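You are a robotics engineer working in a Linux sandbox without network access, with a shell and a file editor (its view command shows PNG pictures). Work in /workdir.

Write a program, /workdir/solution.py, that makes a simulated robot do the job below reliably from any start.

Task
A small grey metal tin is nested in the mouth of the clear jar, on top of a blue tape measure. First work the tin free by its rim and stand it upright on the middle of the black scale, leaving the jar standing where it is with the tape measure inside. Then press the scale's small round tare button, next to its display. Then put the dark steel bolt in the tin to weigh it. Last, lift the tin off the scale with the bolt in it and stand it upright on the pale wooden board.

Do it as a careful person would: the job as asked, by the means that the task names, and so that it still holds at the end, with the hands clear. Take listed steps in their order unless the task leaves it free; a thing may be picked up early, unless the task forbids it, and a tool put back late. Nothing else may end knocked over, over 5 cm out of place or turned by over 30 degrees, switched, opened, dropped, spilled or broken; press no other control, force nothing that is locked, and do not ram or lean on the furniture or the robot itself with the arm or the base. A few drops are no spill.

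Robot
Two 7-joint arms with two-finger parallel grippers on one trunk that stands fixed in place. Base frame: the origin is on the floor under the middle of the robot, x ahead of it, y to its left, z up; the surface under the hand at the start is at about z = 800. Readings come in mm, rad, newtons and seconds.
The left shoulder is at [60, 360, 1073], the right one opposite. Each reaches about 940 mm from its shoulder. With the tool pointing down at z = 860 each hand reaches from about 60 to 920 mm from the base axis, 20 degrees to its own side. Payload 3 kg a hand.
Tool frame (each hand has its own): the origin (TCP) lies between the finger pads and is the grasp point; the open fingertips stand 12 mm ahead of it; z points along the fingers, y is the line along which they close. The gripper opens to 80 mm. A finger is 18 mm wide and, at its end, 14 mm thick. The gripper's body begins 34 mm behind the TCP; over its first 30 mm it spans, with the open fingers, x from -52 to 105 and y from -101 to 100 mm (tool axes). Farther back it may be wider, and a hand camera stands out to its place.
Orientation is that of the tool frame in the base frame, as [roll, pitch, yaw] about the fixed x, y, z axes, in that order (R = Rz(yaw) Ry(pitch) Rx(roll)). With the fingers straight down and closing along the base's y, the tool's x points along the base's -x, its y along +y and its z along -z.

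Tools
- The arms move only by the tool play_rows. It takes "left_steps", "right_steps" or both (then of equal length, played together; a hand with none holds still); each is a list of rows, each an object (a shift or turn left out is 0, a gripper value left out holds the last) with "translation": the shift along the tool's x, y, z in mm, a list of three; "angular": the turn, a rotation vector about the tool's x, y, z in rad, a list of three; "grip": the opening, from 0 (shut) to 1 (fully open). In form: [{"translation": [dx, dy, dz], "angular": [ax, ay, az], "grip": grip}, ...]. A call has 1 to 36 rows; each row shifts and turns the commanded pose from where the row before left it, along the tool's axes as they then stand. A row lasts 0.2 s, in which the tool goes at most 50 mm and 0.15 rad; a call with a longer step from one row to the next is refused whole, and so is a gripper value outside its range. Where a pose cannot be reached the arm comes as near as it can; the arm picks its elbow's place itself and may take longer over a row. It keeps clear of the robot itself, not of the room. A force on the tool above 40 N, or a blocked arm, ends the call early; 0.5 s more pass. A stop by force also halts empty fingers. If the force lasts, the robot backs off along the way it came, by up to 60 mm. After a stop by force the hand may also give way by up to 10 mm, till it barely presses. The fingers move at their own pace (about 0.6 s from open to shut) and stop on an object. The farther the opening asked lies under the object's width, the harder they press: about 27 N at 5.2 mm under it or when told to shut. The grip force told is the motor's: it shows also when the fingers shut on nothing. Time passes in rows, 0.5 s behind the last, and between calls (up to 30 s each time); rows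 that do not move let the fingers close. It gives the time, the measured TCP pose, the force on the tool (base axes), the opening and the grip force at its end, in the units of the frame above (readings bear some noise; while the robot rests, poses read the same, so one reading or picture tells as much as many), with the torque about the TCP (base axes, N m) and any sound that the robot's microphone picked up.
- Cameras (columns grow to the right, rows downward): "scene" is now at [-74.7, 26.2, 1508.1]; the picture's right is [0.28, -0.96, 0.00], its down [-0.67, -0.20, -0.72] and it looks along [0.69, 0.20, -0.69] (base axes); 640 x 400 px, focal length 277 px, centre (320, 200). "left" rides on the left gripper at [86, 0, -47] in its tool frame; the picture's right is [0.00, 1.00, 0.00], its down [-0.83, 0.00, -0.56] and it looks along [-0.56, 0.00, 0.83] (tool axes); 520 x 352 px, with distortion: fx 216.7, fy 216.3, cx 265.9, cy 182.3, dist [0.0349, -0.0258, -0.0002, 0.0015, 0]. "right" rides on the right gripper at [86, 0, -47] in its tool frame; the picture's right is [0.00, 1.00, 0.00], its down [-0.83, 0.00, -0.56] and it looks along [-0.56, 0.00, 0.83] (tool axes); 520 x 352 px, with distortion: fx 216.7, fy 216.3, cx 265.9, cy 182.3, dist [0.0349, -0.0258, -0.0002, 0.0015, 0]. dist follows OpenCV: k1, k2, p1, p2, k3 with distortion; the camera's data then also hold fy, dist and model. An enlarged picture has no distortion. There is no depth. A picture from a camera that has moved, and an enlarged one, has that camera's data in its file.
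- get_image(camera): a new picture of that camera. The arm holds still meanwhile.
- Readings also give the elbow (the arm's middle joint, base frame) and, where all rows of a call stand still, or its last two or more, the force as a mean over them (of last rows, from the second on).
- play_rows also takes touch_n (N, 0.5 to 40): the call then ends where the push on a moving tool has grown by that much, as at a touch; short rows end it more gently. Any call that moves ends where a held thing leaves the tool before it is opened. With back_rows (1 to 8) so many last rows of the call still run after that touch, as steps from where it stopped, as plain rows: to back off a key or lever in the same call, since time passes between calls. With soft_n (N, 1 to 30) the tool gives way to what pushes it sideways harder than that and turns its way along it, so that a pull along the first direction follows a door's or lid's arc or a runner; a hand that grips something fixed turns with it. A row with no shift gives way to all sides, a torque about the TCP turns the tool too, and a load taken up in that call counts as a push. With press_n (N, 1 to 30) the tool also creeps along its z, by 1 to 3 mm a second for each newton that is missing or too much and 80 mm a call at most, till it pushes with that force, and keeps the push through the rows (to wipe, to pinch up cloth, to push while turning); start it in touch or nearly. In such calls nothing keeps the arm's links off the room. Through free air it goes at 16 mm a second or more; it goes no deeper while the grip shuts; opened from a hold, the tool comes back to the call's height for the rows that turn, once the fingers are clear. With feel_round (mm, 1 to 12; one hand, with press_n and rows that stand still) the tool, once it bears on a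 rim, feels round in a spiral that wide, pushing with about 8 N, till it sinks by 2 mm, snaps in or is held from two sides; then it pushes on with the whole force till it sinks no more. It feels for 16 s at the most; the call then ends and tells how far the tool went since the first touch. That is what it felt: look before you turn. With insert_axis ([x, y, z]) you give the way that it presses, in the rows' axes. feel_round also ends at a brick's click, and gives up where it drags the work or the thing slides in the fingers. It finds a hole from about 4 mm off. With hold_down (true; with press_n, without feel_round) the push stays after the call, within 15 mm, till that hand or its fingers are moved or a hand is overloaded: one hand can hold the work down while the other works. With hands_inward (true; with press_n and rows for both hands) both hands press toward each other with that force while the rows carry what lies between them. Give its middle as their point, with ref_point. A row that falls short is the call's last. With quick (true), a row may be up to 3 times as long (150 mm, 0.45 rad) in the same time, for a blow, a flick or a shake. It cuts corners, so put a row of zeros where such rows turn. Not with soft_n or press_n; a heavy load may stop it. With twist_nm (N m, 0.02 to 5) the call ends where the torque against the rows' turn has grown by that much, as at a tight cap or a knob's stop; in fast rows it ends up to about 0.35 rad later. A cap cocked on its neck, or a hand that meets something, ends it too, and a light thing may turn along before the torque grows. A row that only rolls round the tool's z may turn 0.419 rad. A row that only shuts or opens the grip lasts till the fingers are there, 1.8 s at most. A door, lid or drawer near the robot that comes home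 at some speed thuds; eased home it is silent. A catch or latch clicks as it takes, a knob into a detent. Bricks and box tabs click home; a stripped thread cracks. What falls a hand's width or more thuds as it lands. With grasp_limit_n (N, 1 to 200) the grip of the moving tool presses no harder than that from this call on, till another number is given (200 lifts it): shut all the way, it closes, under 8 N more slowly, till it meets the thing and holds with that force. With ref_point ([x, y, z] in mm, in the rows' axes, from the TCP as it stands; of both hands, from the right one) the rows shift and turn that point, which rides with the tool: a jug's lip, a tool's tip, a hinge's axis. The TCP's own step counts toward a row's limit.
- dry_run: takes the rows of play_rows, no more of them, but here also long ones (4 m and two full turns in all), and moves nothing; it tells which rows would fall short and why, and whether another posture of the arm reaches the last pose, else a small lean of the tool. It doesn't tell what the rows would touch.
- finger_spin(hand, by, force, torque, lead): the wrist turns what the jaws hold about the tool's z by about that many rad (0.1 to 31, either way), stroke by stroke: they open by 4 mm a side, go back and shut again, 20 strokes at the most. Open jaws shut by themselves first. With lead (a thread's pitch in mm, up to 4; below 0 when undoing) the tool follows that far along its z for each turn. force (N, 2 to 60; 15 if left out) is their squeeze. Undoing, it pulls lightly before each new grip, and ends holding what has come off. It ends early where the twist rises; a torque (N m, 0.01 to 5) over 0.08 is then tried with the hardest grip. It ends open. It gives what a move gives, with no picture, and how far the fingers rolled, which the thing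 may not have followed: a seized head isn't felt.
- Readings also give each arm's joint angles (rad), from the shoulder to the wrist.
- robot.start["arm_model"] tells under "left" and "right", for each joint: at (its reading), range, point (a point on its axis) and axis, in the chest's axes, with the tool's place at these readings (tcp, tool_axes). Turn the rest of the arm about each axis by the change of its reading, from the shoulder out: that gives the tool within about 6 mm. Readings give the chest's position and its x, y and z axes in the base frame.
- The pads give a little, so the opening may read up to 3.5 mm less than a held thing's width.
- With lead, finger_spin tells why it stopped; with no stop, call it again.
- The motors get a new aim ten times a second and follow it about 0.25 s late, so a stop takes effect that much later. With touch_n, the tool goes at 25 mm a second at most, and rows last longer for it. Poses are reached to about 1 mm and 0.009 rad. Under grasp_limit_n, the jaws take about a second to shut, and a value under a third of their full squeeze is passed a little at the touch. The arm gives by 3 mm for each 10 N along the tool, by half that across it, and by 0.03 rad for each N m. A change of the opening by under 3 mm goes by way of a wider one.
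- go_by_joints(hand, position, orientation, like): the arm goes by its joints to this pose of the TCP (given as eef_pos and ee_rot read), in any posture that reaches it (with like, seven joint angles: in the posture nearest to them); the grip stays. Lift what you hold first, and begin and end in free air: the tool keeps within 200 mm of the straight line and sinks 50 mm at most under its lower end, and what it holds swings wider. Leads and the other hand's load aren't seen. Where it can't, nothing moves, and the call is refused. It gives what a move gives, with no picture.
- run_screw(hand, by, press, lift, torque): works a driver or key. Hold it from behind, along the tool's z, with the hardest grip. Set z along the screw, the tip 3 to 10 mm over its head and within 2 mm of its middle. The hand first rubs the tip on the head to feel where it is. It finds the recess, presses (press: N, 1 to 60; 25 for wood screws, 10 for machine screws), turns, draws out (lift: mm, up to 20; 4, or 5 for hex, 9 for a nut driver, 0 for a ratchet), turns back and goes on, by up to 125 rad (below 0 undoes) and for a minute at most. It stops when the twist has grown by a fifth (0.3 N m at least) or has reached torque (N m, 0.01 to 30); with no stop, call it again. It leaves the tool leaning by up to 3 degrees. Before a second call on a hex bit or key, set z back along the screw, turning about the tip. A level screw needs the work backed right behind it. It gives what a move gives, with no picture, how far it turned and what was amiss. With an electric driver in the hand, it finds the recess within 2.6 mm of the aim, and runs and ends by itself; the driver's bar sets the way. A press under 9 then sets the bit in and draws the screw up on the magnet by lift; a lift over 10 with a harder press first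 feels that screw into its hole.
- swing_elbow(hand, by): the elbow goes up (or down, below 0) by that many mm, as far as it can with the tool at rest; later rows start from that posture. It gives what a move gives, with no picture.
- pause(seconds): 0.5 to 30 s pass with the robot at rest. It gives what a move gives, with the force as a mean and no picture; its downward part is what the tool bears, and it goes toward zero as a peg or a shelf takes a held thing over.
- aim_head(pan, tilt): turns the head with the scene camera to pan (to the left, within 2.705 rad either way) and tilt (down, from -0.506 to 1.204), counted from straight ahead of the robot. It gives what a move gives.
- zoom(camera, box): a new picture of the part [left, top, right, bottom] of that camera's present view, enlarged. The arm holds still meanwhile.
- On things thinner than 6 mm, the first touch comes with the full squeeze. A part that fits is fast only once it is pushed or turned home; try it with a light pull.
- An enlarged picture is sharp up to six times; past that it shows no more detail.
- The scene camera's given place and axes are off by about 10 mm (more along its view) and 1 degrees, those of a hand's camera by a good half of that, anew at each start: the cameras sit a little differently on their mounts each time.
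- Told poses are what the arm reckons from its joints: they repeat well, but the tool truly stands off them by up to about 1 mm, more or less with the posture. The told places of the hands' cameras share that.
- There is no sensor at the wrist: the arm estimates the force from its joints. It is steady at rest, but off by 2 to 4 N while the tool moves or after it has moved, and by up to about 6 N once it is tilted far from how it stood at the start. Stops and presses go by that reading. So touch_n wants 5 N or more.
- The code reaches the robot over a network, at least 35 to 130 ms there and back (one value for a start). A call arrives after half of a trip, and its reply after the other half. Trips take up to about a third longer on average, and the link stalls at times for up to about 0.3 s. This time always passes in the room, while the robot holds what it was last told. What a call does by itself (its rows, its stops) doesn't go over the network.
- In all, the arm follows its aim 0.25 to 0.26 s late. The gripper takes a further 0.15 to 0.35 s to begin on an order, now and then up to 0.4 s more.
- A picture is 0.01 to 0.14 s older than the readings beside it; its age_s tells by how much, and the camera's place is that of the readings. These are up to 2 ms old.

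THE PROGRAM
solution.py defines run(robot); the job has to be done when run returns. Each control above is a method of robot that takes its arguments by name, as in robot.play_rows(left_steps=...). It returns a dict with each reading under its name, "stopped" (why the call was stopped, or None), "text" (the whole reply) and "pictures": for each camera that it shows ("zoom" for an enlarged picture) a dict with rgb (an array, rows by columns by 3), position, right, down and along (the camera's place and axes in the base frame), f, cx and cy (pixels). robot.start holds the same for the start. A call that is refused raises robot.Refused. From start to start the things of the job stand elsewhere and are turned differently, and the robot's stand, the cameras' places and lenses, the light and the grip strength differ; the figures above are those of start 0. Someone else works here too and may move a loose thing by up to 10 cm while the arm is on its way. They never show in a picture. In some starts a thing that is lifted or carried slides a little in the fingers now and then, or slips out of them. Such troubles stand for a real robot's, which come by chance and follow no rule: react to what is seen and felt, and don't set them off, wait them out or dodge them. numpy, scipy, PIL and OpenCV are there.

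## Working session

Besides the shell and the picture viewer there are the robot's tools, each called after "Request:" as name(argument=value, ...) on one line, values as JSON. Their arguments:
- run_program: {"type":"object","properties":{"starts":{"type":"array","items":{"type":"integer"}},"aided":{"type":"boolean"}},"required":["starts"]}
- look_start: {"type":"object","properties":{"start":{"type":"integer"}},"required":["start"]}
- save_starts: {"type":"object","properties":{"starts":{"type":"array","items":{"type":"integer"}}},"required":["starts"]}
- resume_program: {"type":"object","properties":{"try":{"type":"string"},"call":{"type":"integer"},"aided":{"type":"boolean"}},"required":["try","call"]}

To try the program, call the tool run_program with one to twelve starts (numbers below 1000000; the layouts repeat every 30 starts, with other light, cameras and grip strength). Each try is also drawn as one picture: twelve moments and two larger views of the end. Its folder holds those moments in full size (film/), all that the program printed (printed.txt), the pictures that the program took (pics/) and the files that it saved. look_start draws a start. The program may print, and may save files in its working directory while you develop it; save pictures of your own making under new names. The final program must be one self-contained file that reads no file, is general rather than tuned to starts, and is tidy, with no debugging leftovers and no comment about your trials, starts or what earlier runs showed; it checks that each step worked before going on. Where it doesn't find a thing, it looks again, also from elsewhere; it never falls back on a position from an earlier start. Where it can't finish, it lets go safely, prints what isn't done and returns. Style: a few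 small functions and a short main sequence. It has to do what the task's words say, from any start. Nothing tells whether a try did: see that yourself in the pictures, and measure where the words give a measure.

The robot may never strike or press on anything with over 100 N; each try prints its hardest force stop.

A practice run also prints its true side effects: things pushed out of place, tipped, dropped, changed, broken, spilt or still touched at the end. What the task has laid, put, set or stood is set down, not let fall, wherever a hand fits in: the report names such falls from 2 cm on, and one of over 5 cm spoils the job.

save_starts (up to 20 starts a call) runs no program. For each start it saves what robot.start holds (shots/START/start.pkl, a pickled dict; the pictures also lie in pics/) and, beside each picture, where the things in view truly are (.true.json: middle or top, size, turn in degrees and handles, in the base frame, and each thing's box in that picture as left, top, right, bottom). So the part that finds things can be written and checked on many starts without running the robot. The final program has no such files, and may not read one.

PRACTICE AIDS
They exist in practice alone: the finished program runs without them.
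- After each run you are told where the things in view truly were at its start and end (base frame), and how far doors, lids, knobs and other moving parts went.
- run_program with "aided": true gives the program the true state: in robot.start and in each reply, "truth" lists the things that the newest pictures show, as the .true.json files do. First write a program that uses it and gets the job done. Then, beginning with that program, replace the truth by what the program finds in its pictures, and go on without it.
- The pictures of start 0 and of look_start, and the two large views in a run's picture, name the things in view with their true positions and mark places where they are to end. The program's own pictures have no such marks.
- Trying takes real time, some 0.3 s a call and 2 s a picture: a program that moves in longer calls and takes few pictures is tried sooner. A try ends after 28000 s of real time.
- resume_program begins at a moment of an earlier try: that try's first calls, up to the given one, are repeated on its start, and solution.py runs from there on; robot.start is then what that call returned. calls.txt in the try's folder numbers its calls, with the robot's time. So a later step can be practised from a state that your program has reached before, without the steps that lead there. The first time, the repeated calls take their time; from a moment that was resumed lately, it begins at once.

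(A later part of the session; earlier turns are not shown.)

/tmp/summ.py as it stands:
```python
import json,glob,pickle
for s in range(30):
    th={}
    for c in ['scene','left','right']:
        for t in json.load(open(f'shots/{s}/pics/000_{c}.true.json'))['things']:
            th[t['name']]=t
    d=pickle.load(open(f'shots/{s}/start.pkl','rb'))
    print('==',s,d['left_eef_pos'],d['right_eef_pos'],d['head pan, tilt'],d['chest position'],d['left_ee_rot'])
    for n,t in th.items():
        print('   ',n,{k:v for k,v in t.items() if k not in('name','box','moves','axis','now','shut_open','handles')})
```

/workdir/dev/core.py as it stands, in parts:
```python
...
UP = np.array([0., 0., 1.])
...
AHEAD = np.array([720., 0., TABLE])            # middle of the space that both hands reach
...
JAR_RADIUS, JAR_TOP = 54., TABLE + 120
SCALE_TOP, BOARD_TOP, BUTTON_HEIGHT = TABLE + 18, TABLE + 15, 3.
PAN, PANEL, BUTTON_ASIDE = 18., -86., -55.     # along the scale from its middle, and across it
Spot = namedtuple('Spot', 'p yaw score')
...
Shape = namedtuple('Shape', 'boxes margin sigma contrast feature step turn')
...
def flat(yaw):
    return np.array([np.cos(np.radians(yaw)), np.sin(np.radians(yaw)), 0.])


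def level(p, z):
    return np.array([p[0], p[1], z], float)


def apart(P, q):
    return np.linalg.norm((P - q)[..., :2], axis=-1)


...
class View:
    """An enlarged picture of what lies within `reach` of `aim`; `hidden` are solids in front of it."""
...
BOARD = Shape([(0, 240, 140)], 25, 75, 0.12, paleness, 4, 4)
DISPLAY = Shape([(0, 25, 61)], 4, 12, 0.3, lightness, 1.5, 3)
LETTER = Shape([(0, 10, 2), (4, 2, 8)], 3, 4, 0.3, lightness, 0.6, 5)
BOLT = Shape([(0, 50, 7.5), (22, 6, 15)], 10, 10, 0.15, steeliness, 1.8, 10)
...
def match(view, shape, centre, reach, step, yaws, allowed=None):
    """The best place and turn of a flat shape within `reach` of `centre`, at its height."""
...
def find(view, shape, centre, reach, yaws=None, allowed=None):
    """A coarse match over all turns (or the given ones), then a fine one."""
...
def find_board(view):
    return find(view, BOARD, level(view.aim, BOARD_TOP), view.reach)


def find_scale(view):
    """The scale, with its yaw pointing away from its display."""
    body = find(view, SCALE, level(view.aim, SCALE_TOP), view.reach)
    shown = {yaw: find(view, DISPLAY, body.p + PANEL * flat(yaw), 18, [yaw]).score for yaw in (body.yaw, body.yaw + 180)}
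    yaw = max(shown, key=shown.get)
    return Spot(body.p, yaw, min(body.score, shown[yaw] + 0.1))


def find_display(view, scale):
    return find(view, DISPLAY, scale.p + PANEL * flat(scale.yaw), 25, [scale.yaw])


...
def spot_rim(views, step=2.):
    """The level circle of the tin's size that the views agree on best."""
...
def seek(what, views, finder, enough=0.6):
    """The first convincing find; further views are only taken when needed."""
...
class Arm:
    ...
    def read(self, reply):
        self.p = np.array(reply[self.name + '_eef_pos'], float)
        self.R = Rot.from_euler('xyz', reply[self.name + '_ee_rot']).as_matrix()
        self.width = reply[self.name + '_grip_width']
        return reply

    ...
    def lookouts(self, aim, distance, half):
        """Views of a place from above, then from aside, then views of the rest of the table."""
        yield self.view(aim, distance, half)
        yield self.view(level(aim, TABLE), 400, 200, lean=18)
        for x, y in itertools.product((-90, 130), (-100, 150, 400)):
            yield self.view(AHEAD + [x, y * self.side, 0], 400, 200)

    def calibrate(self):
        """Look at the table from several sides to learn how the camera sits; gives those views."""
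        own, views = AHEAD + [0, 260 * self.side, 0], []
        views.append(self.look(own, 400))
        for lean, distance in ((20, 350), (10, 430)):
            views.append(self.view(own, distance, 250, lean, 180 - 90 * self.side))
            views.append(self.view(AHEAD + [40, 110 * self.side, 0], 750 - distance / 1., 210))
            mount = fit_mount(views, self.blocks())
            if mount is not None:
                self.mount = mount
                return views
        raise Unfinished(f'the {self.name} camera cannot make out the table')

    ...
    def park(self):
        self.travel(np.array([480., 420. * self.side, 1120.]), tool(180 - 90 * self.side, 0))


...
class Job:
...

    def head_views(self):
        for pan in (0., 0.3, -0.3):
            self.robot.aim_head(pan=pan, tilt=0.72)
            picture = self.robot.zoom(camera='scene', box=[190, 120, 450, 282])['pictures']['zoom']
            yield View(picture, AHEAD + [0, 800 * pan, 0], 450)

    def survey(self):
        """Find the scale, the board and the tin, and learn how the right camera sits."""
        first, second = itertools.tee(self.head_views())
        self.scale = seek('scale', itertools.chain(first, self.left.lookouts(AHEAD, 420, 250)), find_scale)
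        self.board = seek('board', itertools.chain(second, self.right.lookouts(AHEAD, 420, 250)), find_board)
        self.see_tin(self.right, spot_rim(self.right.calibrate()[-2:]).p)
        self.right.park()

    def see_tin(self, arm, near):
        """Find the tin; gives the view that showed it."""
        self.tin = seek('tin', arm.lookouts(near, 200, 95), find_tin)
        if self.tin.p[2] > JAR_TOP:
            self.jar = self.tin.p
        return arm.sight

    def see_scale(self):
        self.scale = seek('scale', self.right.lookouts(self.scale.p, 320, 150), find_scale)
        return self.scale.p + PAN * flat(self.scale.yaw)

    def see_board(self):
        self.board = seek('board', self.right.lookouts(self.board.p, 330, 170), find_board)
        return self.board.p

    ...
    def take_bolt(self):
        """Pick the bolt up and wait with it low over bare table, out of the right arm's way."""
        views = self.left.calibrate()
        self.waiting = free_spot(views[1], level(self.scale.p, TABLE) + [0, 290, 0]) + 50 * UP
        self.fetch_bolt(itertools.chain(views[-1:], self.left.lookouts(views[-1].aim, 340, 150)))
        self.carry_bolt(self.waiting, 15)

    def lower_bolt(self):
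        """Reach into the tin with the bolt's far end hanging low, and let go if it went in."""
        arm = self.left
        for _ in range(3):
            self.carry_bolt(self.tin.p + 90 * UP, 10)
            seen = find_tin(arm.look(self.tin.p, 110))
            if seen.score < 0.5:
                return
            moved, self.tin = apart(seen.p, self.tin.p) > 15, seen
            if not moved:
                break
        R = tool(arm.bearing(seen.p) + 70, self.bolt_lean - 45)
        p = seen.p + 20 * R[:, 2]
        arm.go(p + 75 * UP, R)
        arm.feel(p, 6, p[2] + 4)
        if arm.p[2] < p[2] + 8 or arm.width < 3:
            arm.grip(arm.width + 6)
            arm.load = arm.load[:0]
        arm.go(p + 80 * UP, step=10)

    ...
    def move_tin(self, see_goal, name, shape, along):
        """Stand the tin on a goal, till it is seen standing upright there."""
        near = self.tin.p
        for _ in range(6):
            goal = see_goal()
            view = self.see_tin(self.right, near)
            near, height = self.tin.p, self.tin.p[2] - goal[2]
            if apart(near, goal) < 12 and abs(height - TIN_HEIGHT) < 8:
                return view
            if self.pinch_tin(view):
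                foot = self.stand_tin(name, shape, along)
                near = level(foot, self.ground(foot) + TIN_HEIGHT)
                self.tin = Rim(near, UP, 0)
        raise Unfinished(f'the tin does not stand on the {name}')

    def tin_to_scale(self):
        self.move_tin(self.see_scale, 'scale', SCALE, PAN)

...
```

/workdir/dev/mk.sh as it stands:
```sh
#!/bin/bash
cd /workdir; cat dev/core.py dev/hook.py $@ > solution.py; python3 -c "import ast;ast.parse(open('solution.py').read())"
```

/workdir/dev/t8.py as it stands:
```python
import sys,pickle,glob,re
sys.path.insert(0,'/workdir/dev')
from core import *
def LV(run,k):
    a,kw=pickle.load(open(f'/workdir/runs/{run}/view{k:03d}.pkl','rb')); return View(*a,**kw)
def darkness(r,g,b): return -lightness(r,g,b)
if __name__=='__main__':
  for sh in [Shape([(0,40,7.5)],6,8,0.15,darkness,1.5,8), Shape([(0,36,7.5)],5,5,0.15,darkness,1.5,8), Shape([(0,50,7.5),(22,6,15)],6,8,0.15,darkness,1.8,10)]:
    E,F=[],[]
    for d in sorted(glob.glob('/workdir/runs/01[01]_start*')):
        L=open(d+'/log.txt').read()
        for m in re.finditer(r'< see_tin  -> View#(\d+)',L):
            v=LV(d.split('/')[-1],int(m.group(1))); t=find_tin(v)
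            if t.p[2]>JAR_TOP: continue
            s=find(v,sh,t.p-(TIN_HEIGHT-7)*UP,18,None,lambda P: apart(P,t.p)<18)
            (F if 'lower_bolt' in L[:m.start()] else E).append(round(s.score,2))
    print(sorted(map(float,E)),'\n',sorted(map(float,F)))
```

View /workdir/viz/m.png

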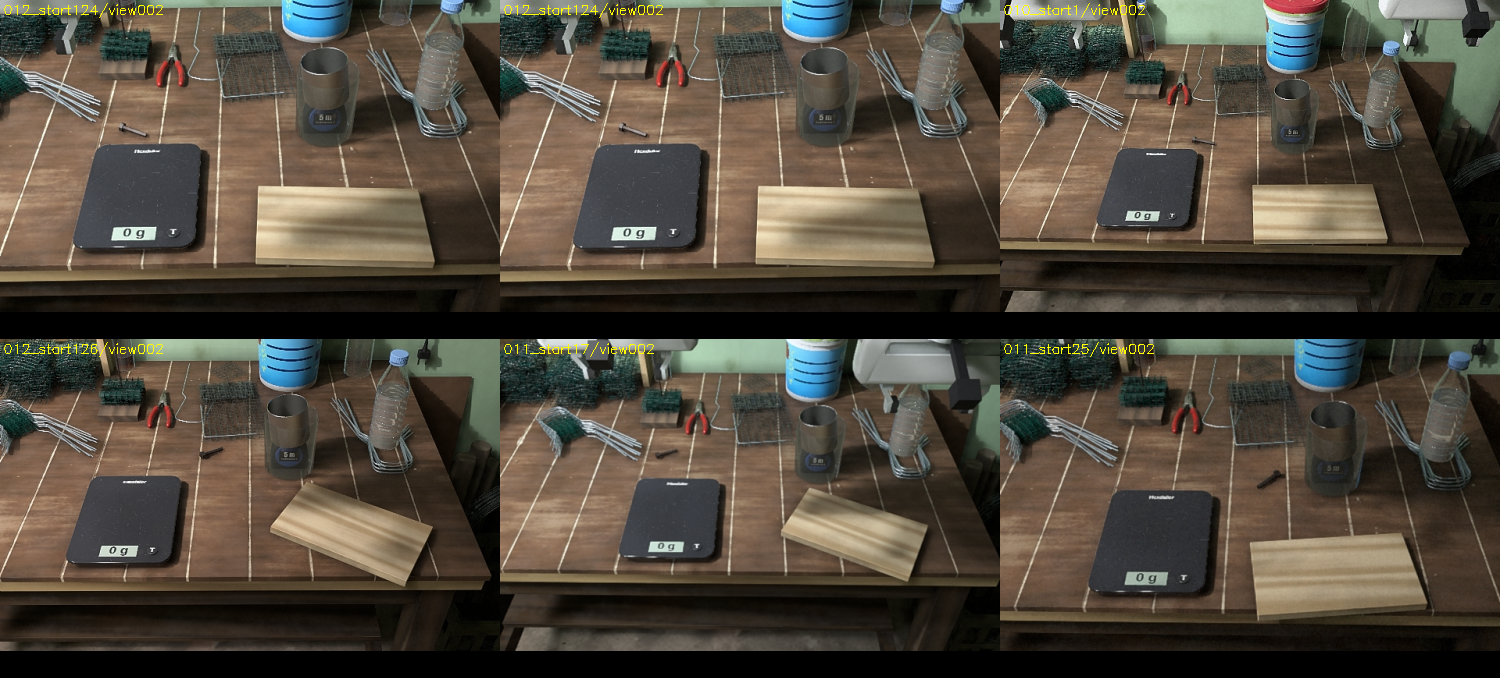

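```bash
cd /workdir/dev; grep -h "= spot_rim (View#[0-9]*, View" ../runs/01[012]_*/log.txt | sed -E 's/.*Rim\(\[(.*)\], tilt.*, ([0-9.]+)\).*/\1 \2;/' | tr '\n' ' '; cat > t12.py <<'EOF'
from t8 import *
data=[]
for d in sorted(glob.glob('/workdir/runs/01[012]_start*')):
    L=open(d+'/log.txt').read(); m=re.search(r'find_button View#(\d+) Spot\(\[([^]]*)\], ([-\d.]+)',L)
    if not m: continue
    v=LV(d.split('/')[-1],int(m.group(1))); sc=Spot(np.array(m.group(2).split(),float),float(m.group(3)),1)
    D=find_display(v,sc); b=D.p + BUTTON_ASIDE * flat(D.yaw + 90) + BUTTON_HEIGHT * UP
    data.append((v,D,b))
for bx,mg,sg,ct in [([(0,10,2),(4,2,8)],3,4,.3),([(0,8,1.6),(3.3,1.6,6.5)],3,4,.3),([(0,9,1.8),(3.6,1.8,7)],2,4,.3),([(0,8.5,1.8),(3.4,1.8,7)],2,8,.5),([(0,8.5,1.8),(3.4,1.8,7)],2.5,8,.6),([(0,8.5,1.8),(3.4,1.8,7)],2,8,.8)]:
    sh=Shape(bx,mg,sg,ct,lightness,.6,5)
    t=[find(v,sh,b,8,[D.yaw]).score for v,D,b in data]; f=[find(v,sh,b+k*flat(D.yaw),8,[D.yaw]).score for v,D,b in data for k in (22,40)]
    print(bx,mg,sg,ct,np.round([min(t),np.median(t),max(t),np.median(f),max(f)],2))
EOF
python3 t12.py; cat > t13.py <<'EOF'
from t8 import *
data=[]
for d in sorted(glob.glob('/workdir/runs/01[012]_start*')):
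    v=LV(d.split('/')[-1],2); data.append((v,find_board(v)))
def mk(k,pen): 
    return lambda r,g,b: k*g-r-b-pen*np.maximum(g-r,0)
for name,f,ct in [('now',paleness,.12),('2.1',mk(2.1,0),.08),('2.25 p',mk(2.25,3),.12),('2.15 p',mk(2.15,3),.08),('2.4',mk(2.4,3),.15)]:
    sh=BOARD._replace(feature=f,contrast=ct)
    t=[find(v,sh,b.p,8,[b.yaw]).score for v,b in data]
    fl=[match(v,sh,level(AHEAD,BOARD_TOP),450,6,np.arange(0,180,10),lambda P: apart(P,b.p)>130).score for v,b in data]
    print(name,np.round([min(t),np.percentile(t,20),np.median(t),max(t),np.median(fl),max(fl)],2))
EOF
python3 t13.py
```

```text
808. -78. 875. 0.43;  810. -120.  945. 0.40;  760. -122.  940. 0.48;  760. -120.  945. 0.49;  760. -120.  945. 0.53;  810. -122.  945. 0.43; 806. -84. 885. 0.35;  858. -122.  940. 0.38;  762. -172.  940. 0.57; 808. -80. 880. 0.38;  762. -134.  885. 0.52;  812. -174.  940. 0.44;  760. -120.  945. 0.49;  810. -128.  875. 0.45; 758. -88. 885. 0.40;  810. -122.  935. 0.37;  812. -124.  945. 0.40;  806. -124.  950. 0.45; 812. -72. 930. 0.37;  860. -120.  940. 0.35;  812. -124.  945. 0.41; 762. -80. 880. 0.43;  762. -128.  875. 0.52;  808. -124.  945. 0.40;  810. -122.  945. 0.40; [(0, 10, 2), (4, 2, 8)] 3 4 0.3 [0.46 0.66 0.75 0.23 0.38]
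[(0, 8, 1.6), (3.3, 1.6, 6.5)] 3 4 0.3 [0.56 0.65 0.69 0.23 0.36]
[(0, 9, 1.8), (3.6, 1.8, 7)] 2 4 0.3 [0.7  0.74 0.8  0.25 0.4 ]
[(0, 8.5, 1.8), (3.4, 1.8, 7)] 2 8 0.5 [0.59 0.68 0.74 0.2  0.32]
[(0, 8.5, 1.8), (3.4, 1.8, 7)] 2.5 8 0.6 [0.58 0.68 0.74 0.17 0.28]
[(0, 8.5, 1.8), (3.4, 1.8, 7)] 2 8 0.8 [0.63 0.7  0.75 0.14 0.24]
now [0.59 0.72 0.76 0.92 0.55 0.59]
2.1 [0.59 0.68 0.74 0.91 0.49 0.61]
2.25 p [0.59 0.72 0.75 0.92 0.51 0.59]
2.15 p [0.59 0.7  0.74 0.92 0.48 0.56]
2.4 [0.58 0.72 0.75 0.91 0.53 0.6 ]
```

```bash
cd /workdir; cat > dev/ed.py <<'EOF'
s=open('/workdir/dev/core.py').read()
def rep(a,b,n=1):
    global s
    assert s.count(a)==n,(a,s.count(a))
    s=s.replace(a,b)
def between(a,b,new):
    global s
    i=s.index(a); j=s.index(b,i)
    s=s[:i]+new+s[j:]
def save():
    open('/workdir/dev/core.py','w').write(s)
EOF
cd dev; python3 - <<'EOF'
from ed import *
rep("LETTER = Shape([(0, 10, 2), (4, 2, 8)], 3, 4, 0.3, lightness, 0.6, 5)","LETTER = Shape([(0, 9, 1.8), (3.6, 1.8, 7)], 2, 6, 0.5, lightness, 0.6, 5)")
between("    def head_views(self):","    def see_tin(",'''    def survey(self):
        """Place the scale and the board roughly from the head, then look for the tin and the board from close by."""
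        self.robot.aim_head(pan=0., tilt=0.72)
        view = View(self.robot.zoom(camera='scene', box=[190, 120, 450, 282])['pictures']['zoom'], AHEAD, 450)
        self.scale, self.board = find_scale(view), find_board(view)
        rough = spot_rim(self.right.calibrate()[-2:])
        self.see_tin(self.right, level(rough.p, JAR_TOP + 20))
        self.see_board(self.right)
        self.right.park()

''')
rep('''    def see_scale(self):
        self.scale = seek('scale', self.right.lookouts(''','''    def see_scale(self, arm):
        self.scale = seek('scale', arm.lookouts(''')
rep('''    def see_board(self):
        self.board = seek('board', self.right.lookouts(''','''    def see_board(self, arm):
        self.board = seek('board', arm.lookouts(''')
rep("goal = see_goal()","goal = see_goal(self.right)")
rep("        views = self.left.calibrate()\n","        views = self.left.calibrate()\n        self.see_scale(self.left)\n")
rep("seen.score < 0.5:\n                self.tin_to_scale()","seen.score < 0.45:\n                self.tin_to_scale()")
rep('''        for lean, distance in ((20, 350), (10, 430)):
            views.append(self.view(own, distance, 250, lean, 180 - 90 * self.side))
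            views.append(self.view(AHEAD + [40, 110 * self.side, 0], 750 - distance / 1., 210))
''','''        for lean, first, second in ((20, 350, 400), (10, 430, 360)):
            views.append(self.view(own, first, 250, lean, 180 - 90 * self.side))
            views.append(self.view(AHEAD + [40, 110 * self.side, 0], second, 210))
''')
save()
EOF
./mk.sh
```

```text
(no output)
```

Request:
run_program(starts=[122,124,128,130,131,132,146,148,135,175,1003,2007])

```text
start 122: the program ran to its end; ended at 186 s after 96 calls; force stops 0; side effects: none; picture: runs/013_start122/film.png
truly, at the start (base frame, mm): small tin middle [759.0, -76.0, 906.0], turned -90.0 degrees; kitchen scale pan top [618.0, 210.0, 818.0], turned -90.0 degrees; kitchen scale tare button middle [514.0, 155.0, 819.0], slid to -0.0 (shut 0.0, open 2.0); bolt middle [823.0, 165.0, 806.0], turned 87.0 degrees; cage base board middle [581.0, -190.0, 807.0], turned -75.0 degrees; bottle cap middle [839.0, -281.0, 995.0], turned -70.0 degrees; kitchen scale middle [600.0, 210.0, 809.0], turned -90.0 degrees
truly, at the end (base frame, mm): small tin middle [583.0, -194.0, 850.0], turned -98.0 degrees; kitchen scale pan top [618.0, 210.0, 818.0], turned -90.0 degrees; kitchen scale tare button middle [514.0, 155.0, 819.0], slid to -0.0 (shut 0.0, open 2.0); bolt middle [577.0, -195.0, 825.0], turned 117.0 degrees; cage base board middle [581.0, -190.0, 807.0], turned -75.0 degrees; kitchen scale middle [600.0, 210.0, 809.0], turned -90.0 degrees; bottle cap middle [839.0, -281.0, 995.0], turned -70.0 degrees
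truly, parts that move: kitchen scale tare button slides from 0 (shut) to 2 (open) mm: -0 at the start, -0 to 1.4 on the way, -0 at the end; long-nose pliers handle turns from 0 (shut) to 30 (open) degrees: 0 at the start, 0 to 0 on the way, 0 at the end; row of wire ends turns from 0 (shut) to 100 (open) degrees: -0 at the start, -0 to -0 on the way, -0 at the end; row of wire ends turns from 0 (shut) to 100 (open) degrees: -0 at the start, -0 to -0 on the way, -0 at the end; row of wire tips turns from 0 (shut) to 120 (open) degrees: -0 at the start, -0 to -0 on the way, -0 at the end; row of wire tips turns from 0 (shut) to 120 (open) degrees: -0 at the start, -0 to -0 on the way, -0 at the end; row of wire tips turns from 0 (shut) to 120 (open) degrees: -0 at the start, -0 to -0 on the way, -0 at the end; row of wire ends turns from 0 (shut) to 100 (open) degrees: -0 at the start, -0 to -0 on the way, -0 at the end
Done.
time 186.1 calls 96 views 29

start 124: the program ran to its end; ended at 218 s after 120 calls; force stops 0; side effects: none; picture: runs/013_start124/film.png
truly, at the start (base frame, mm): small tin middle [810.0, -126.0, 906.0], turned -90.0 degrees; kitchen scale pan top [668.0, 160.0, 818.0], turned -90.0 degrees; kitchen scale tare button middle [564.0, 105.0, 819.0], slid to -0.0 (shut 0.0, open 2.0); bolt middle [808.0, 193.0, 806.0], turned -25.0 degrees; cage base board middle [585.0, -132.0, 807.0], turned -93.0 degrees; bottle cap middle [889.0, -331.0, 995.0], turned -70.0 degrees; water bottle middle [889.0, -331.0, 899.0], turned -70.0 degrees; brush jar middle [810.0, -130.0, 860.0], turned -90.0 degrees; tape measure middle [810.0, -130.0, 837.0], turned -90.0 degrees; kitchen scale middle [650.0, 160.0, 809.0], turned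 -90.0 degrees; wire frame middle [917.0, -330.0, 812.0], turned -92.0 degrees; wire frame middle [913.0, -331.0, 808.0], turned -92.0 degrees; wire frame middle [923.0, -322.0, 814.0], turned -84.0 degrees; wire frame middle [921.0, -327.0, 810.0], turned -84.0 degrees; wire frame middle [918.0, -332.0, 805.0], turned -91.0 degrees; wire frame middle [913.0, -327.0, 801.0], turned -91.0 degrees
truly, at the end (base frame, mm): small tin middle [588.0, -134.0, 850.0], turned -91.0 degrees; kitchen scale pan top [668.0, 160.0, 818.0], turned -90.0 degrees; kitchen scale tare button middle [564.0, 105.0, 819.0], slid to -0.0 (shut 0.0, open 2.0); bolt middle [583.0, -138.0, 825.0], turned -46.0 degrees; cage base board middle [585.0, -132.0, 807.0], turned -93.0 degrees; bottle cap middle [889.0, -331.0, 995.0], turned -70.0 degrees; kitchen scale middle [650.0, 160.0, 809.0], turned -90.0 degrees
truly, parts that move: kitchen scale tare button slides from 0 (shut) to 2 (open) mm: -0 at the start, -0 to 1.5 on the way, -0 at the end; long-nose pliers handle turns from 0 (shut) to 30 (open) degrees: 0 at the start, 0 to 0 on the way, 0 at the end; row of wire tips turns from 0 (shut) to 120 (open) degrees: -0 at the start, -0 to -0 on the way, -0 at the end; row of wire ends turns from 0 (shut) to 100 (open) degrees: -0 at the start, -0 to -0 on the way, -0 at the end; row of wire tips turns from 0 (shut) to 120 (open) degrees: -0 at the start, -0 to -0 on the way, -0 at the end; row of wire ends turns from 0 (shut) to 100 (open) degrees: 0 at the start, 0 to 0 on the way, 0 at the end; row of wire tips turns from 0 (shut) to 120 (open) degrees: -0 at the start, -0 to -0 on the way, -0 at the end
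Done.
time 218.1 calls 120 views 31

start 128: the program ran to its end; ended at 195 s after 96 calls; force stops 0; side effects: none; picture: runs/013_start128/film.png
truly, at the start (base frame, mm): small tin middle [809.0, -76.0, 906.0], turned -90.0 degrees; kitchen scale pan top [668.0, 210.0, 818.0], turned -90.0 degrees; kitchen scale tare button middle [564.0, 155.0, 819.0], slid to -0.0 (shut 0.0, open 2.0); bolt middle [841.0, 186.0, 806.0], turned -122.0 degrees; cage base board middle [623.0, -252.0, 807.0], turned -66.0 degrees; kitchen scale middle [650.0, 210.0, 809.0], turned -90.0 degrees; bottle cap middle [889.0, -281.0, 995.0], turned -70.0 degrees
truly, at the end (base frame, mm): small tin middle [623.0, -255.0, 850.0], turned -105.0 degrees; kitchen scale pan top [668.0, 210.0, 818.0], turned -90.0 degrees; kitchen scale tare button middle [564.0, 155.0, 819.0], slid to -0.0 (shut 0.0, open 2.0); bolt middle [617.0, -258.0, 825.0], turned -72.0 degrees; cage base board middle [623.0, -252.0, 807.0], turned -66.0 degrees; kitchen scale middle [650.0, 210.0, 809.0], turned -90.0 degrees; bottle cap middle [889.0, -281.0, 995.0], turned -70.0 degrees
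truly, parts that move: kitchen scale tare button slides from 0 (shut) to 2 (open) mm: -0 at the start, -0 to 1.4 on the way, -0 at the end; long-nose pliers handle turns from 0 (shut) to 30 (open) degrees: 0 at the start, 0 to 0 on the way, 0 at the end; row of wire ends turns from 0 (shut) to 100 (open) degrees: -0 at the start, -0 to -0 on the way, -0 at the end; row of wire tips turns from 0 (shut) to 120 (open) degrees: -0 at the start, -0 to -0 on the way, -0 at the end; row of wire ends turns from 0 (shut) to 100 (open) degrees: 0 at the start, 0 to 0 on the way, 0 at the end; row of wire tips turns from 0 (shut) to 120 (open) degrees: -0 at the start, -0 to -0 on the way, -0 at the end; row of wire ends turns from 0 (shut) to 100 (open) degrees: -0 at the start, -0 to -0 on the way, -0 at the end
Done.
time 195.1 calls 96 views 29

start 130: the program ran to its end; ended at 207 s after 109 calls; force stops 0; side effects: none; picture: runs/013_start130/film.png
truly, at the start (base frame, mm): small tin middle [809.0, -126.0, 906.0], turned -90.0 degrees; kitchen scale pan top [668.0, 160.0, 818.0], turned -90.0 degrees; kitchen scale tare button middle [564.0, 105.0, 819.0], slid to -0.0 (shut 0.0, open 2.0); bolt middle [851.0, 80.0, 806.0], turned 5.0 degrees; cage base board middle [625.0, -253.0, 807.0], turned 122.0 degrees; kitchen scale middle [650.0, 160.0, 809.0], turned -90.0 degrees
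truly, at the end (base frame, mm): small tin middle [627.0, -254.0, 850.0], turned -101.0 degrees; kitchen scale pan top [668.0, 160.0, 818.0], turned -90.0 degrees; kitchen scale tare button middle [564.0, 105.0, 819.0], slid to -0.0 (shut 0.0, open 2.0); bolt middle [623.0, -258.0, 825.0], turned 105.0 degrees; cage base board middle [625.0, -253.0, 807.0], turned 122.0 degrees; bottle cap middle [889.0, -331.0, 995.0], turned -70.0 degrees; kitchen scale middle [650.0, 160.0, 809.0], turned -90.0 degrees
truly, parts that move: kitchen scale tare button slides from 0 (shut) to 2 (open) mm: -0 at the start, -0 to 1.6 on the way, -0 at the end; long-nose pliers handle turns from 0 (shut) to 30 (open) degrees: 0 at the start, 0 to 0 on the way, 0 at the end; row of wire tips turns from 0 (shut) to 120 (open) degrees: -0 at the start, -0 to -0 on the way, -0 at the end; row of wire ends turns from 0 (shut) to 100 (open) degrees: -0 at the start, -0 to -0 on the way, -0 at the end; row of wire tips turns from 0 (shut) to 120 (open) degrees: -0 at the start, -0 to -0 on the way, -0 at the end; row of wire ends turns from 0 (shut) to 100 (open) degrees: 0 at the start, 0 to 0 on the way, 0 at the end
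Done.
time 207.0 calls 109 views 30

start 131: the program ran to its end; ended at 203 s after 107 calls; force stops 0; side effects: none; picture: runs/013_start131/film.png
truly, at the start (base frame, mm): small tin middle [760.0, -176.0, 906.0], turned -90.0 degrees; kitchen scale pan top [618.0, 110.0, 818.0], turned -90.0 degrees; kitchen scale tare button middle [514.0, 55.0, 819.0], slid to -0.0 (shut 0.0, open 2.0); bolt middle [772.0, 1.0, 806.0], turned 152.0 degrees; cage base board middle [612.0, -168.0, 807.0], turned 83.0 degrees; bottle cap middle [839.0, -381.0, 995.0], turned -70.0 degrees; brush jar middle [760.0, -180.0, 860.0], turned -90.0 degrees; tape measure middle [760.0, -180.0, 837.0], turned -90.0 degrees; water bottle middle [839.0, -381.0, 899.0], turned -70.0 degrees; kitchen scale middle [600.0, 110.0, 809.0], turned -90.0 degrees; wire frame middle [867.0, -380.0, 812.0], turned -92.0 degrees; wire frame middle [873.0, -372.0, 814.0], turned -84.0 degrees; wire frame middle [863.0, -381.0, 808.0], turned -92.0 degrees; wire frame middle [871.0, -377.0, 810.0], turned -84.0 degrees; wire frame middle [868.0, -382.0, 805.0], turned -91.0 degrees; wire frame middle [863.0, -377.0, 801.0], turned -91.0 degrees
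truly, at the end (base frame, mm): small tin middle [613.0, -169.0, 850.0], turned -86.0 degrees; kitchen scale pan top [618.0, 110.0, 818.0], turned -90.0 degrees; kitchen scale tare button middle [514.0, 55.0, 819.0], slid to -0.0 (shut 0.0, open 2.0); bolt middle [607.0, -167.0, 825.0], turned 116.0 degrees; cage base board middle [612.0, -168.0, 807.0], turned 83.0 degrees; bottle cap middle [839.0, -381.0, 995.0], turned -70.0 degrees; water bottle middle [839.0, -381.0, 899.0], turned -70.0 degrees
truly, parts that move: kitchen scale tare button slides from 0 (shut) to 2 (open) mm: -0 at the start, -0 to 1.6 on the way, -0 at the end; long-nose pliers handle turns from 0 (shut) to 30 (open) degrees: 0 at the start, 0 to 0 on the way, 0 at the end; row of wire tips turns from 0 (shut) to 120 (open) degrees: -0 at the start, -0 to -0 on the way, -0 at the end; row of wire ends turns from 0 (shut) to 100 (open) degrees: -0 at the start, -0 to -0 on the way, -0 at the end; row of wire tips turns from 0 (shut) to 120 (open) degrees: -0 at the start, -0 to -0 on the way, -0 at the end; row of wire tips turns from 0 (shut) to 120 (open) degrees: -0 at the start, -0 to -0 on the way, -0 at the end
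Done.
time 203.0 calls 107 views 30

start 132: the program ran to its end; ended at 200 s after 102 calls; force stops 0; side effects: none; picture: runs/013_start132/film.png
truly, at the start (base frame, mm): small tin middle [759.0, -76.0, 906.0], turned -90.0 degrees; kitchen scale pan top [618.0, 210.0, 818.0], turned -90.0 degrees; kitchen scale tare button middle [514.0, 155.0, 819.0], slid to -0.0 (shut 0.0, open 2.0); bolt middle [750.0, 113.0, 806.0], turned 92.0 degrees; cage base board middle [567.0, -187.0, 807.0], turned -123.0 degrees; kitchen scale middle [600.0, 210.0, 809.0], turned -90.0 degrees; bottle cap middle [839.0, -281.0, 995.0], turned -70.0 degrees
truly, at the end (base frame, mm): small tin middle [569.0, -190.0, 850.0], turned -97.0 degrees; kitchen scale pan top [618.0, 210.0, 818.0], turned -90.0 degrees; kitchen scale tare button middle [514.0, 155.0, 819.0], slid to -0.0 (shut 0.0, open 2.0); bolt middle [565.0, -195.0, 825.0], turned 125.0 degrees; cage base board middle [567.0, -187.0, 807.0], turned -123.0 degrees; kitchen scale middle [600.0, 210.0, 809.0], turned -90.0 degrees; bottle cap middle [839.0, -281.0, 995.0], turned -70.0 degrees
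truly, parts that move: kitchen scale tare button slides from 0 (shut) to 2 (open) mm: -0 at the start, -0 to 1.5 on the way, -0 at the end; long-nose pliers handle turns from 0 (shut) to 30 (open) degrees: 0 at the start, 0 to 0 on the way, 0 at the end; row of wire ends turns from 0 (shut) to 100 (open) degrees: -0 at the start, -0 to -0 on the way, -0 at the end; row of wire ends turns from 0 (shut) to 100 (open) degrees: -0 at the start, -0 to -0 on the way, -0 at the end; row of wire tips turns from 0 (shut) to 120 (open) degrees: -0 at the start, -0 to -0 on the way, -0 at the end; row of wire tips turns from 0 (shut) to 120 (open) degrees: -0 at the start, -0 to -0 on the way, -0 at the end; row of wire ends turns from 0 (shut) to 100 (open) degrees: 0 at the start, 0 to 0 on the way, 0 at the end; row of wire tips turns from 0 (shut) to 120 (open) degrees: -0 at the start, -0 to -0 on the way, -0 at the end
Done.
time 200.2 calls 102 views 31

start 146: the program ran to its end; ended at 233 s after 128 calls; force stops 0; side effects: none; picture: runs/013_start146/film.png
truly, at the start (base frame, mm): small tin middle [809.0, -126.0, 906.0], turned -90.0 degrees; kitchen scale pan top [668.0, 160.0, 818.0], turned -90.0 degrees; kitchen scale tare button middle [564.0, 105.0, 819.0], slid to -0.0 (shut 0.0, open 2.0); bolt middle [864.0, 122.0, 806.0], turned 177.0 degrees; cage base board middle [600.0, -112.0, 807.0], turned -94.0 degrees; bottle cap middle [889.0, -331.0, 995.0], turned -70.0 degrees; kitchen scale middle [650.0, 160.0, 809.0], turned -90.0 degrees; brush jar middle [810.0, -130.0, 860.0], turned -90.0 degrees; tape measure middle [810.0, -130.0, 837.0], turned -90.0 degrees; water bottle middle [889.0, -331.0, 899.0], turned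 -70.0 degrees
truly, at the end (base frame, mm): small tin middle [604.0, -115.0, 850.0], turned -90.0 degrees; kitchen scale pan top [668.0, 160.0, 818.0], turned -90.0 degrees; kitchen scale tare button middle [564.0, 105.0, 819.0], slid to -0.0 (shut 0.0, open 2.0); bolt middle [598.0, -105.0, 825.0], turned 135.0 degrees; cage base board middle [600.0, -112.0, 807.0], turned -94.0 degrees; bottle cap middle [889.0, -331.0, 995.0], turned -70.0 degrees; kitchen scale middle [650.0, 160.0, 809.0], turned -90.0 degrees
truly, parts that move: kitchen scale tare button slides from 0 (shut) to 2 (open) mm: -0 at the start, -0 to 1.5 on the way, -0 at the end; long-nose pliers handle turns from 0 (shut) to 30 (open) degrees: 0 at the start, 0 to 0 on the way, 0 at the end; row of wire tips turns from 0 (shut) to 120 (open) degrees: -0 at the start, -0 to -0 on the way, -0 at the end; row of wire tips turns from 0 (shut) to 120 (open) degrees: -0 at the start, -0 to -0 on the way, -0 at the end
Done.
time 232.7 calls 128 views 34

start 148: the program ran to its end; ended at 193 s after 98 calls; force stops 0; side effects: none; picture: runs/013_start148/film.png
truly, at the start (base frame, mm): small tin middle [759.0, -126.0, 906.0], turned -90.0 degrees; kitchen scale pan top [618.0, 160.0, 818.0], turned -90.0 degrees; kitchen scale tare button middle [514.0, 105.0, 819.0], slid to -0.0 (shut 0.0, open 2.0); bolt middle [785.0, 156.0, 806.0], turned 137.0 degrees; cage base board middle [550.0, -91.0, 807.0], turned -79.0 degrees; kitchen scale middle [600.0, 160.0, 809.0], turned -90.0 degrees; bottle cap middle [839.0, -331.0, 995.0], turned -70.0 degrees
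truly, at the end (base frame, mm): small tin middle [552.0, -90.0, 850.0], turned -87.0 degrees; kitchen scale pan top [618.0, 160.0, 818.0], turned -90.0 degrees; kitchen scale tare button middle [514.0, 105.0, 819.0], slid to -0.0 (shut 0.0, open 2.0); bolt middle [554.0, -84.0, 825.0], turned 108.0 degrees; cage base board middle [550.0, -91.0, 807.0], turned -79.0 degrees; bottle cap middle [839.0, -331.0, 995.0], turned -70.0 degrees; kitchen scale middle [600.0, 160.0, 809.0], turned -90.0 degrees; water bottle middle [839.0, -331.0, 899.0], turned -70.0 degrees
truly, parts that move: kitchen scale tare button slides from 0 (shut) to 2 (open) mm: -0 at the start, -0 to 1.5 on the way, -0 at the end; row of wire tips turns from 0 (shut) to 120 (open) degrees: -0 at the start, -0 to -0 on the way, -0 at the end; row of wire ends turns from 0 (shut) to 100 (open) degrees: -0 at the start, -0 to -0 on the way, -0 at the end; long-nose pliers handle turns from 0 (shut) to 30 (open) degrees: 0 at the start, 0 to 0 on the way, 0 at the end; row of wire tips turns from 0 (shut) to 120 (open) degrees: -0 at the start, -0 to -0 on the way, -0 at the end; row of wire ends turns from 0 (shut) to 100 (open) degrees: -0 at the start, -0 to -0 on the way, -0 at the end; row of wire tips turns from 0 (shut) to 120 (open) degrees: -0 at the start, -0 to -0 on the way, -0 at the end; row of wire ends turns from 0 (shut) to 100 (open) degrees: 0 at the start, 0 to 0 on the way, 0 at the end
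Done.
time 192.8 calls 98 views 29

start 135: the program ran to its end; ended at 185 s after 96 calls; force stops 0; side effects: none; picture: runs/013_start135/film.png
truly, at the start (base frame, mm): small tin middle [759.0, -126.0, 906.0], turned -90.0 degrees; kitchen scale pan top [618.0, 160.0, 818.0], turned -90.0 degrees; kitchen scale tare button middle [514.0, 105.0, 819.0], slid to -0.0 (shut 0.0, open 2.0); bolt middle [720.0, 36.0, 806.0], turned -86.0 degrees; cage base board middle [573.0, -183.0, 807.0], turned -104.0 degrees; bottle cap middle [839.0, -331.0, 995.0], turned -70.0 degrees; kitchen scale middle [600.0, 160.0, 809.0], turned -90.0 degrees; water bottle middle [839.0, -331.0, 899.0], turned -70.0 degrees
truly, at the end (base frame, mm): small tin middle [575.0, -184.0, 850.0], turned -96.0 degrees; kitchen scale pan top [618.0, 160.0, 818.0], turned -90.0 degrees; kitchen scale tare button middle [514.0, 105.0, 819.0], slid to -0.0 (shut 0.0, open 2.0); bolt middle [569.0, -186.0, 825.0], turned -56.0 degrees; cage base board middle [573.0, -183.0, 807.0], turned -104.0 degrees; bottle cap middle [839.0, -331.0, 995.0], turned -70.0 degrees; kitchen scale middle [600.0, 160.0, 809.0], turned -90.0 degrees; water bottle middle [839.0, -331.0, 899.0], turned -70.0 degrees
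truly, parts that move: kitchen scale tare button slides from 0 (shut) to 2 (open) mm: -0 at the start, -0 to 1.6 on the way, -0 at the end; row of wire tips turns from 0 (shut) to 120 (open) degrees: -0 at the start, -0 to -0 on the way, -0 at the end; row of wire ends turns from 0 (shut) to 100 (open) degrees: -0 at the start, -0 to -0 on the way, -0 at the end; long-nose pliers handle turns from 0 (shut) to 30 (open) degrees: 0 at the start, 0 to 0 on the way, 0 at the end; row of wire tips turns from 0 (shut) to 120 (open) degrees: -0 at the start, -0 to -0 on the way, -0 at the end; row of wire ends turns from 0 (shut) to 100 (open) degrees: -0 at the start, -0 to -0 on the way, -0 at the end; row of wire tips turns from 0 (shut) to 120 (open) degrees: -0 at the start, -0 to -0 on the way, -0 at the end; row of wire ends turns from 0 (shut) to 100 (open) degrees: 0 at the start, 0 to 0 on the way, 0 at the end
Done.
time 185.2 calls 96 views 29

start 175: the program ran to its end; ended at 203 s after 106 calls; force stops 0; side effects: none; picture: runs/013_start175/film.png
truly, at the start (base frame, mm): small tin middle [760.0, -126.0, 906.0], turned -90.0 degrees; kitchen scale pan top [618.0, 160.0, 818.0], turned -90.0 degrees; kitchen scale tare button middle [514.0, 105.0, 819.0], slid to -0.0 (shut 0.0, open 2.0); bolt middle [751.0, -19.0, 806.0], turned -136.0 degrees; cage base board middle [535.0, -116.0, 807.0], turned -84.0 degrees; bottle cap middle [839.0, -331.0, 995.0], turned -70.0 degrees; kitchen scale middle [600.0, 160.0, 809.0], turned -90.0 degrees; water bottle middle [839.0, -331.0, 899.0], turned -70.0 degrees; brush jar middle [760.0, -130.0, 860.0], turned -90.0 degrees
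truly, at the end (base frame, mm): small tin middle [536.0, -116.0, 850.0], turned -84.0 degrees; kitchen scale pan top [618.0, 160.0, 818.0], turned -90.0 degrees; kitchen scale tare button middle [514.0, 105.0, 819.0], slid to -0.0 (shut 0.0, open 2.0); bolt middle [536.0, -115.0, 825.0], turned -59.0 degrees; cage base board middle [535.0, -116.0, 807.0], turned -84.0 degrees; brush jar middle [760.0, -130.0, 860.0], turned -90.0 degrees; tape measure middle [760.0, -130.0, 837.0], turned -90.0 degrees; kitchen scale middle [600.0, 160.0, 809.0], turned -90.0 degrees; bottle cap middle [839.0, -331.0, 995.0], turned -70.0 degrees; water bottle middle [839.0, -331.0, 899.0], turned -70.0 degrees; wire frame middle [863.0, -331.0, 808.0], turned -92.0 degrees; wire frame middle [867.0, -330.0, 812.0], turned -92.0 degrees; wire frame middle [863.0, -327.0, 801.0], turned -91.0 degrees; wire frame middle [873.0, -322.0, 814.0], turned -84.0 degrees; wire frame middle [871.0, -327.0, 810.0], turned -84.0 degrees; wire frame middle [868.0, -332.0, 805.0], turned -91.0 degrees
truly, parts that move: kitchen scale tare button slides from 0 (shut) to 2 (open) mm: -0 at the start, -0 to 1.5 on the way, -0 at the end; row of wire tips turns from 0 (shut) to 120 (open) degrees: -0 at the start, -0 to -0 on the way, -0 at the end; row of wire ends turns from 0 (shut) to 100 (open) degrees: -0 at the start, -0 to -0 on the way, -0 at the end; long-nose pliers handle turns from 0 (shut) to 30 (open) degrees: 0 at the start, 0 to 0 on the way, 0 at the end; row of wire tips turns from 0 (shut) to 120 (open) degrees: -0 at the start, -0 to -0 on the way, -0 at the end; row of wire ends turns from 0 (shut) to 100 (open) degrees: -0 at the start, -0 to -0 on the way, -0 at the end; row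 of wire tips turns from 0 (shut) to 120 (open) degrees: -0 at the start, -0 to -0 on the way, -0 at the end; row of wire ends turns from 0 (shut) to 100 (open) degrees: 0 at the start, 0 to 0 on the way, 0 at the end
Done.
time 202.5 calls 106 views 30

start 1003: the program ran to its end; ended at 201 s after 107 calls; force stops 0; side effects: none; picture: runs/013_start1003/film.png
truly, at the start (base frame, mm): small tin middle [809.0, -126.0, 906.0], turned -90.0 degrees; kitchen scale pan top [668.0, 160.0, 818.0], turned -90.0 degrees; kitchen scale tare button middle [564.0, 105.0, 819.0], slid to -0.0 (shut 0.0, open 2.0); bolt middle [899.0, 153.0, 806.0], turned -156.0 degrees; cage base board middle [596.0, -233.0, 807.0], turned -78.0 degrees; bottle cap middle [889.0, -331.0, 995.0], turned -70.0 degrees; kitchen scale middle [650.0, 160.0, 809.0], turned -90.0 degrees
truly, at the end (base frame, mm): small tin middle [600.0, -233.0, 850.0], turned -102.0 degrees; kitchen scale pan top [668.0, 160.0, 818.0], turned -90.0 degrees; kitchen scale tare button middle [564.0, 105.0, 819.0], slid to -0.0 (shut 0.0, open 2.0); bolt middle [604.0, -226.0, 825.0], turned -81.0 degrees; cage base board middle [596.0, -233.0, 807.0], turned -78.0 degrees; bottle cap middle [889.0, -331.0, 995.0], turned -70.0 degrees; kitchen scale middle [650.0, 160.0, 809.0], turned -90.0 degrees
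truly, parts that move: kitchen scale tare button slides from 0 (shut) to 2 (open) mm: -0 at the start, -0 to 1.6 on the way, -0 at the end; long-nose pliers handle turns from 0 (shut) to 30 (open) degrees: 0 at the start, 0 to 0 on the way, 0 at the end
Done.
time 200.5 calls 107 views 30

start 2007: the program ran to its end; ended at 209 s after 107 calls; force stops 0; side effects: none; picture: runs/013_start2007/film.png
truly, at the start (base frame, mm): small tin middle [809.0, -126.0, 906.0], turned -90.0 degrees; kitchen scale pan top [668.0, 160.0, 818.0], turned -90.0 degrees; kitchen scale tare button middle [564.0, 105.0, 819.0], slid to -0.0 (shut 0.0, open 2.0); bolt middle [818.0, 16.0, 806.0], turned -13.0 degrees; cage base board middle [615.0, -317.0, 807.0], turned 4.0 degrees; kitchen scale middle [650.0, 160.0, 809.0], turned -90.0 degrees
truly, at the end (base frame, mm): small tin middle [618.0, -319.0, 850.0], turned -110.0 degrees; kitchen scale pan top [668.0, 160.0, 818.0], turned -90.0 degrees; kitchen scale tare button middle [564.0, 105.0, 819.0], slid to -0.0 (shut 0.0, open 2.0); bolt middle [613.0, -323.0, 825.0], turned 101.0 degrees; cage base board middle [615.0, -317.0, 807.0], turned 4.0 degrees; bottle cap middle [889.0, -331.0, 995.0], turned -70.0 degrees; kitchen scale middle [650.0, 160.0, 809.0], turned -90.0 degrees
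truly, parts that move: kitchen scale tare button slides from 0 (shut) to 2 (open) mm: -0 at the start, -0 to 1.6 on the way, -0 at the end; long-nose pliers handle turns from 0 (shut) to 30 (open) degrees: 0 at the start, 0 to 0 on the way, 0 at the end; row of wire tips turns from 0 (shut) to 120 (open) degrees: -0 at the start, -0 to -0 on the way, -0 at the end; row of wire tips turns from 0 (shut) to 120 (open) degrees: -0 at the start, -0 to -0 on the way, -0 at the end
Done.
time 208.9 calls 107 views 30
```

```bash
cd /workdir; python3 dev/summ.py 013; sed -n "/> tin_to_board/,\$p" runs/013_start124/log.txt | grep -vE "spot_rim|choose" | cut -c1-150 | head -60
```

```text
013_start122 pb tin dz+2 w4.9/4.9/4.9 z:T tin dz+1 w4.9/4.9/4.9 | Done. time 186.1 calls 96 views 29
013_start124 pb pb pb tin dz+3 w4.5/4.5/4.5 z:T tin dz+2 w4.8/4.8/4.8 | Done. time 218.1 calls 120 views 31
013_start128 pb tin dz+2 w4.6/4.6/4.6 z:T tin dz+1 w4.8/4.8/4.8 | Done. time 195.1 calls 96 views 29
013_start130 pb pb tin dz+3 w4.3/4.3/4.3 z:T tin dz+2 w4.6/4.6/4.6 | Done. time 207.0 calls 109 views 30
013_start131 pb pb tin dz+1 w4.2/4.2/4.2 z:T tin dz+1 w4.2/4.2/4.2 | Done. time 203.0 calls 107 views 30
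013_start132 pb tin dz+4 w5.0/5.0/5.0 z:T tin dz+3 w5.0/5.0/5.0 | Done. time 200.2 calls 102 views 31
013_start135 pb tin dz+1 w4.4/4.4/4.4 z:T tin dz+1 w4.6/4.6/4.6 | Done. time 185.2 calls 96 views 29
013_start146 pb pb tin dz+2 w4.3/4.3/4.3 z:T tin dz+13 w4.3/4.3/3.5 tin dz+2 w4.6/4.6/4.6 | Done. time 232.7 calls 128 views 34
013_start148 pb tin dz+4 w4.7/4.7/4.7 z:T tin dz+2 w5.0/5.0/5.0 | Done. time 192.8 calls 98 views 29
013_start175 pb pb tin dz+1 w4.3/4.3/4.3 z:T tin dz+1 w4.3/4.3/4.3 | Done. time 202.5 calls 106 views 30
013_start1003 pb pb tin dz+0 w4.5/4.5/4.5 z:T tin dz+1 w4.8/4.8/4.8 | Done. time 200.5 calls 107 views 30
013_start2007 pb pb tin dz+1 w4.8/4.6/4.6 z:T tin dz+1 w4.9/4.9/4.9 | Done. time 208.9 calls 107 views 30
  96  176.3 > tin_to_board 
  96  176.3   > move_tin   'board' [7] 0
  96  176.3     > see_board  right
  97  181.5       . r 23  [ 549.8 -151.6 1056.5] R(h 23, lean 34) w 79.8 F [-2. -1.  1.] 
  98  181.5       = find_board View#25 -> Spot([ 586.7 -133.3  815. ], 87.2, 0.87) [0.5s]
  98  181.5     < see_board  -> [ 586.7 -133.3  815. ] 
  98  181.5     > see_tin  right [672.1 159.2 886.5]
  99  184.6       . r 10  [639.5 130.7 999.2] R(h 40, lean 34) w 79.8 F [-1. -1.  1.] 
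 100  184.6       = fit_rim (View#26) Rim([674.1 155.2 890. ], tilt 0.0@0, 0.75) -> Rim([675.1 157.  890.2], tilt 2.6@-13, 1.00) [0.0s]
 100  184.6     < see_tin  -> View#26 
 100  184.6     > pinch_tin  View#26
 102  186.9       . r 5  [699.  128.5 931.6] R(h 40, lean 26) w 39.8 F [-1. -1.  0.] 
 103  186.9       = fit_rim (View#26, View#27) Rim([675.1 157.  890.2], tilt 2.6@-13, 1.00) -> Rim([674.8 157.2 890.4], tilt 0.2@-106, 0.90) [0.0s]
 105  188.2       . r 2  [698.7 128.9 909.5] R(h 40, lean 26) w 39.8 F [-1. -2.  0.] 
 106  192.9       . r 21 {'touch_n': 7} [697.9 129.5 876. ] R(h 40, lean 26) w 39.8 F [-1. -1.  1.] 
 106  192.9       = feel right [698.3 129.3 877.4] 7 877.4 -> False [0.0s]
 107  194.3       . r 1  [698.  129.4 877.3] R(h 40, lean 26) w 4.8 F [0. 0. 1.] 
 108  195.8       . r 5  [698.2 128.7 901.8] R(h 40, lean 26) w 4.8 F [-1. -2.  0.] 
 108  195.8     < pinch_tin  -> True 
 108  195.8     > stand_tin  'board' [7] 0
 110  199.5       . r 15  [ 600.3 -166.1  901.3] R(h 23, lean 26) w 4.8 F [-2.  0.  1.] 
 111  199.5       > let_go right 871.9
 112  204.5         . r 36 {'touch_n': 6} [ 600.4 -166.4  874.4] R(h 23, lean 26) w 4.8 F [-1. -1.  2.] STOP row 20 (right hand): touch; the commanded
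 113  205.7         . r 36 {'touch_n': 6} [ 600.4 -166.5  874.4] R(h 23, lean 26) w 4.8 F [-2. -1.  2.] STOP row 3 (right hand): touch; the commanded 
 113  205.7         = feel right [ 600.3 -166.1  800. ] 6 871.9 -> True [0.0s]
 114  206.9         . r 1  [ 600.4 -166.5  874.4] R(h 23, lean 26) w 24.6 F [-2. -1.  2.] 
 115  208.2         . r 4  [ 600.4 -166.   924.6] R(h 23, lean 26) w 24.6 F [-1. -2. -0.] 
 115  208.2     < stand_tin  -> [ 585.8 -132.6  876.9] 
 115  208.2     > see_board  right
 116  210.6       . r 6  [ 548.5 -150.3 1056.7] R(h 23, lean 34) w 80.1 F [-1. -1.  0.] 
 117  210.6       = find_board View#29 -> Spot([ 586.7 -133.3  815. ], 87.2, 0.83) [0.5s]
 117  210.6     < see_board  -> [ 586.7 -133.3  815. ] 
 117  210.6     > see_tin  right [ 585.8 -132.6  885. ]
 118  212.5       . r 4  [ 547.8 -151.6  997.5] R(h 23, lean 34) w 80.1 F [-1. -2.  0.] 
 119  212.5       = fit_rim (View#30) Rim([ 587.8 -134.6  880. ], tilt 0.0@0, 0.77) -> Rim([ 589.7 -134.8  888.5], tilt 7.3@21, 0.93) [0.0s]
 119  212.5     < see_tin  -> View#30 
 119  212.5   < move_tin  -> View#30 
 119  212.5   = holds_bolt View#30 Rim([ 589.7 -134.8  888.5], tilt 7.3@21, 0.93) -> True [0.0s]
 119  212.5 > withdraw 
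 119  212.5   > park right
 120  218.1     . r 24  [ 480.5 -419.4 1121.7] R(h -90, lean 0) w 80.1 F [0. 1. 0.] 
```

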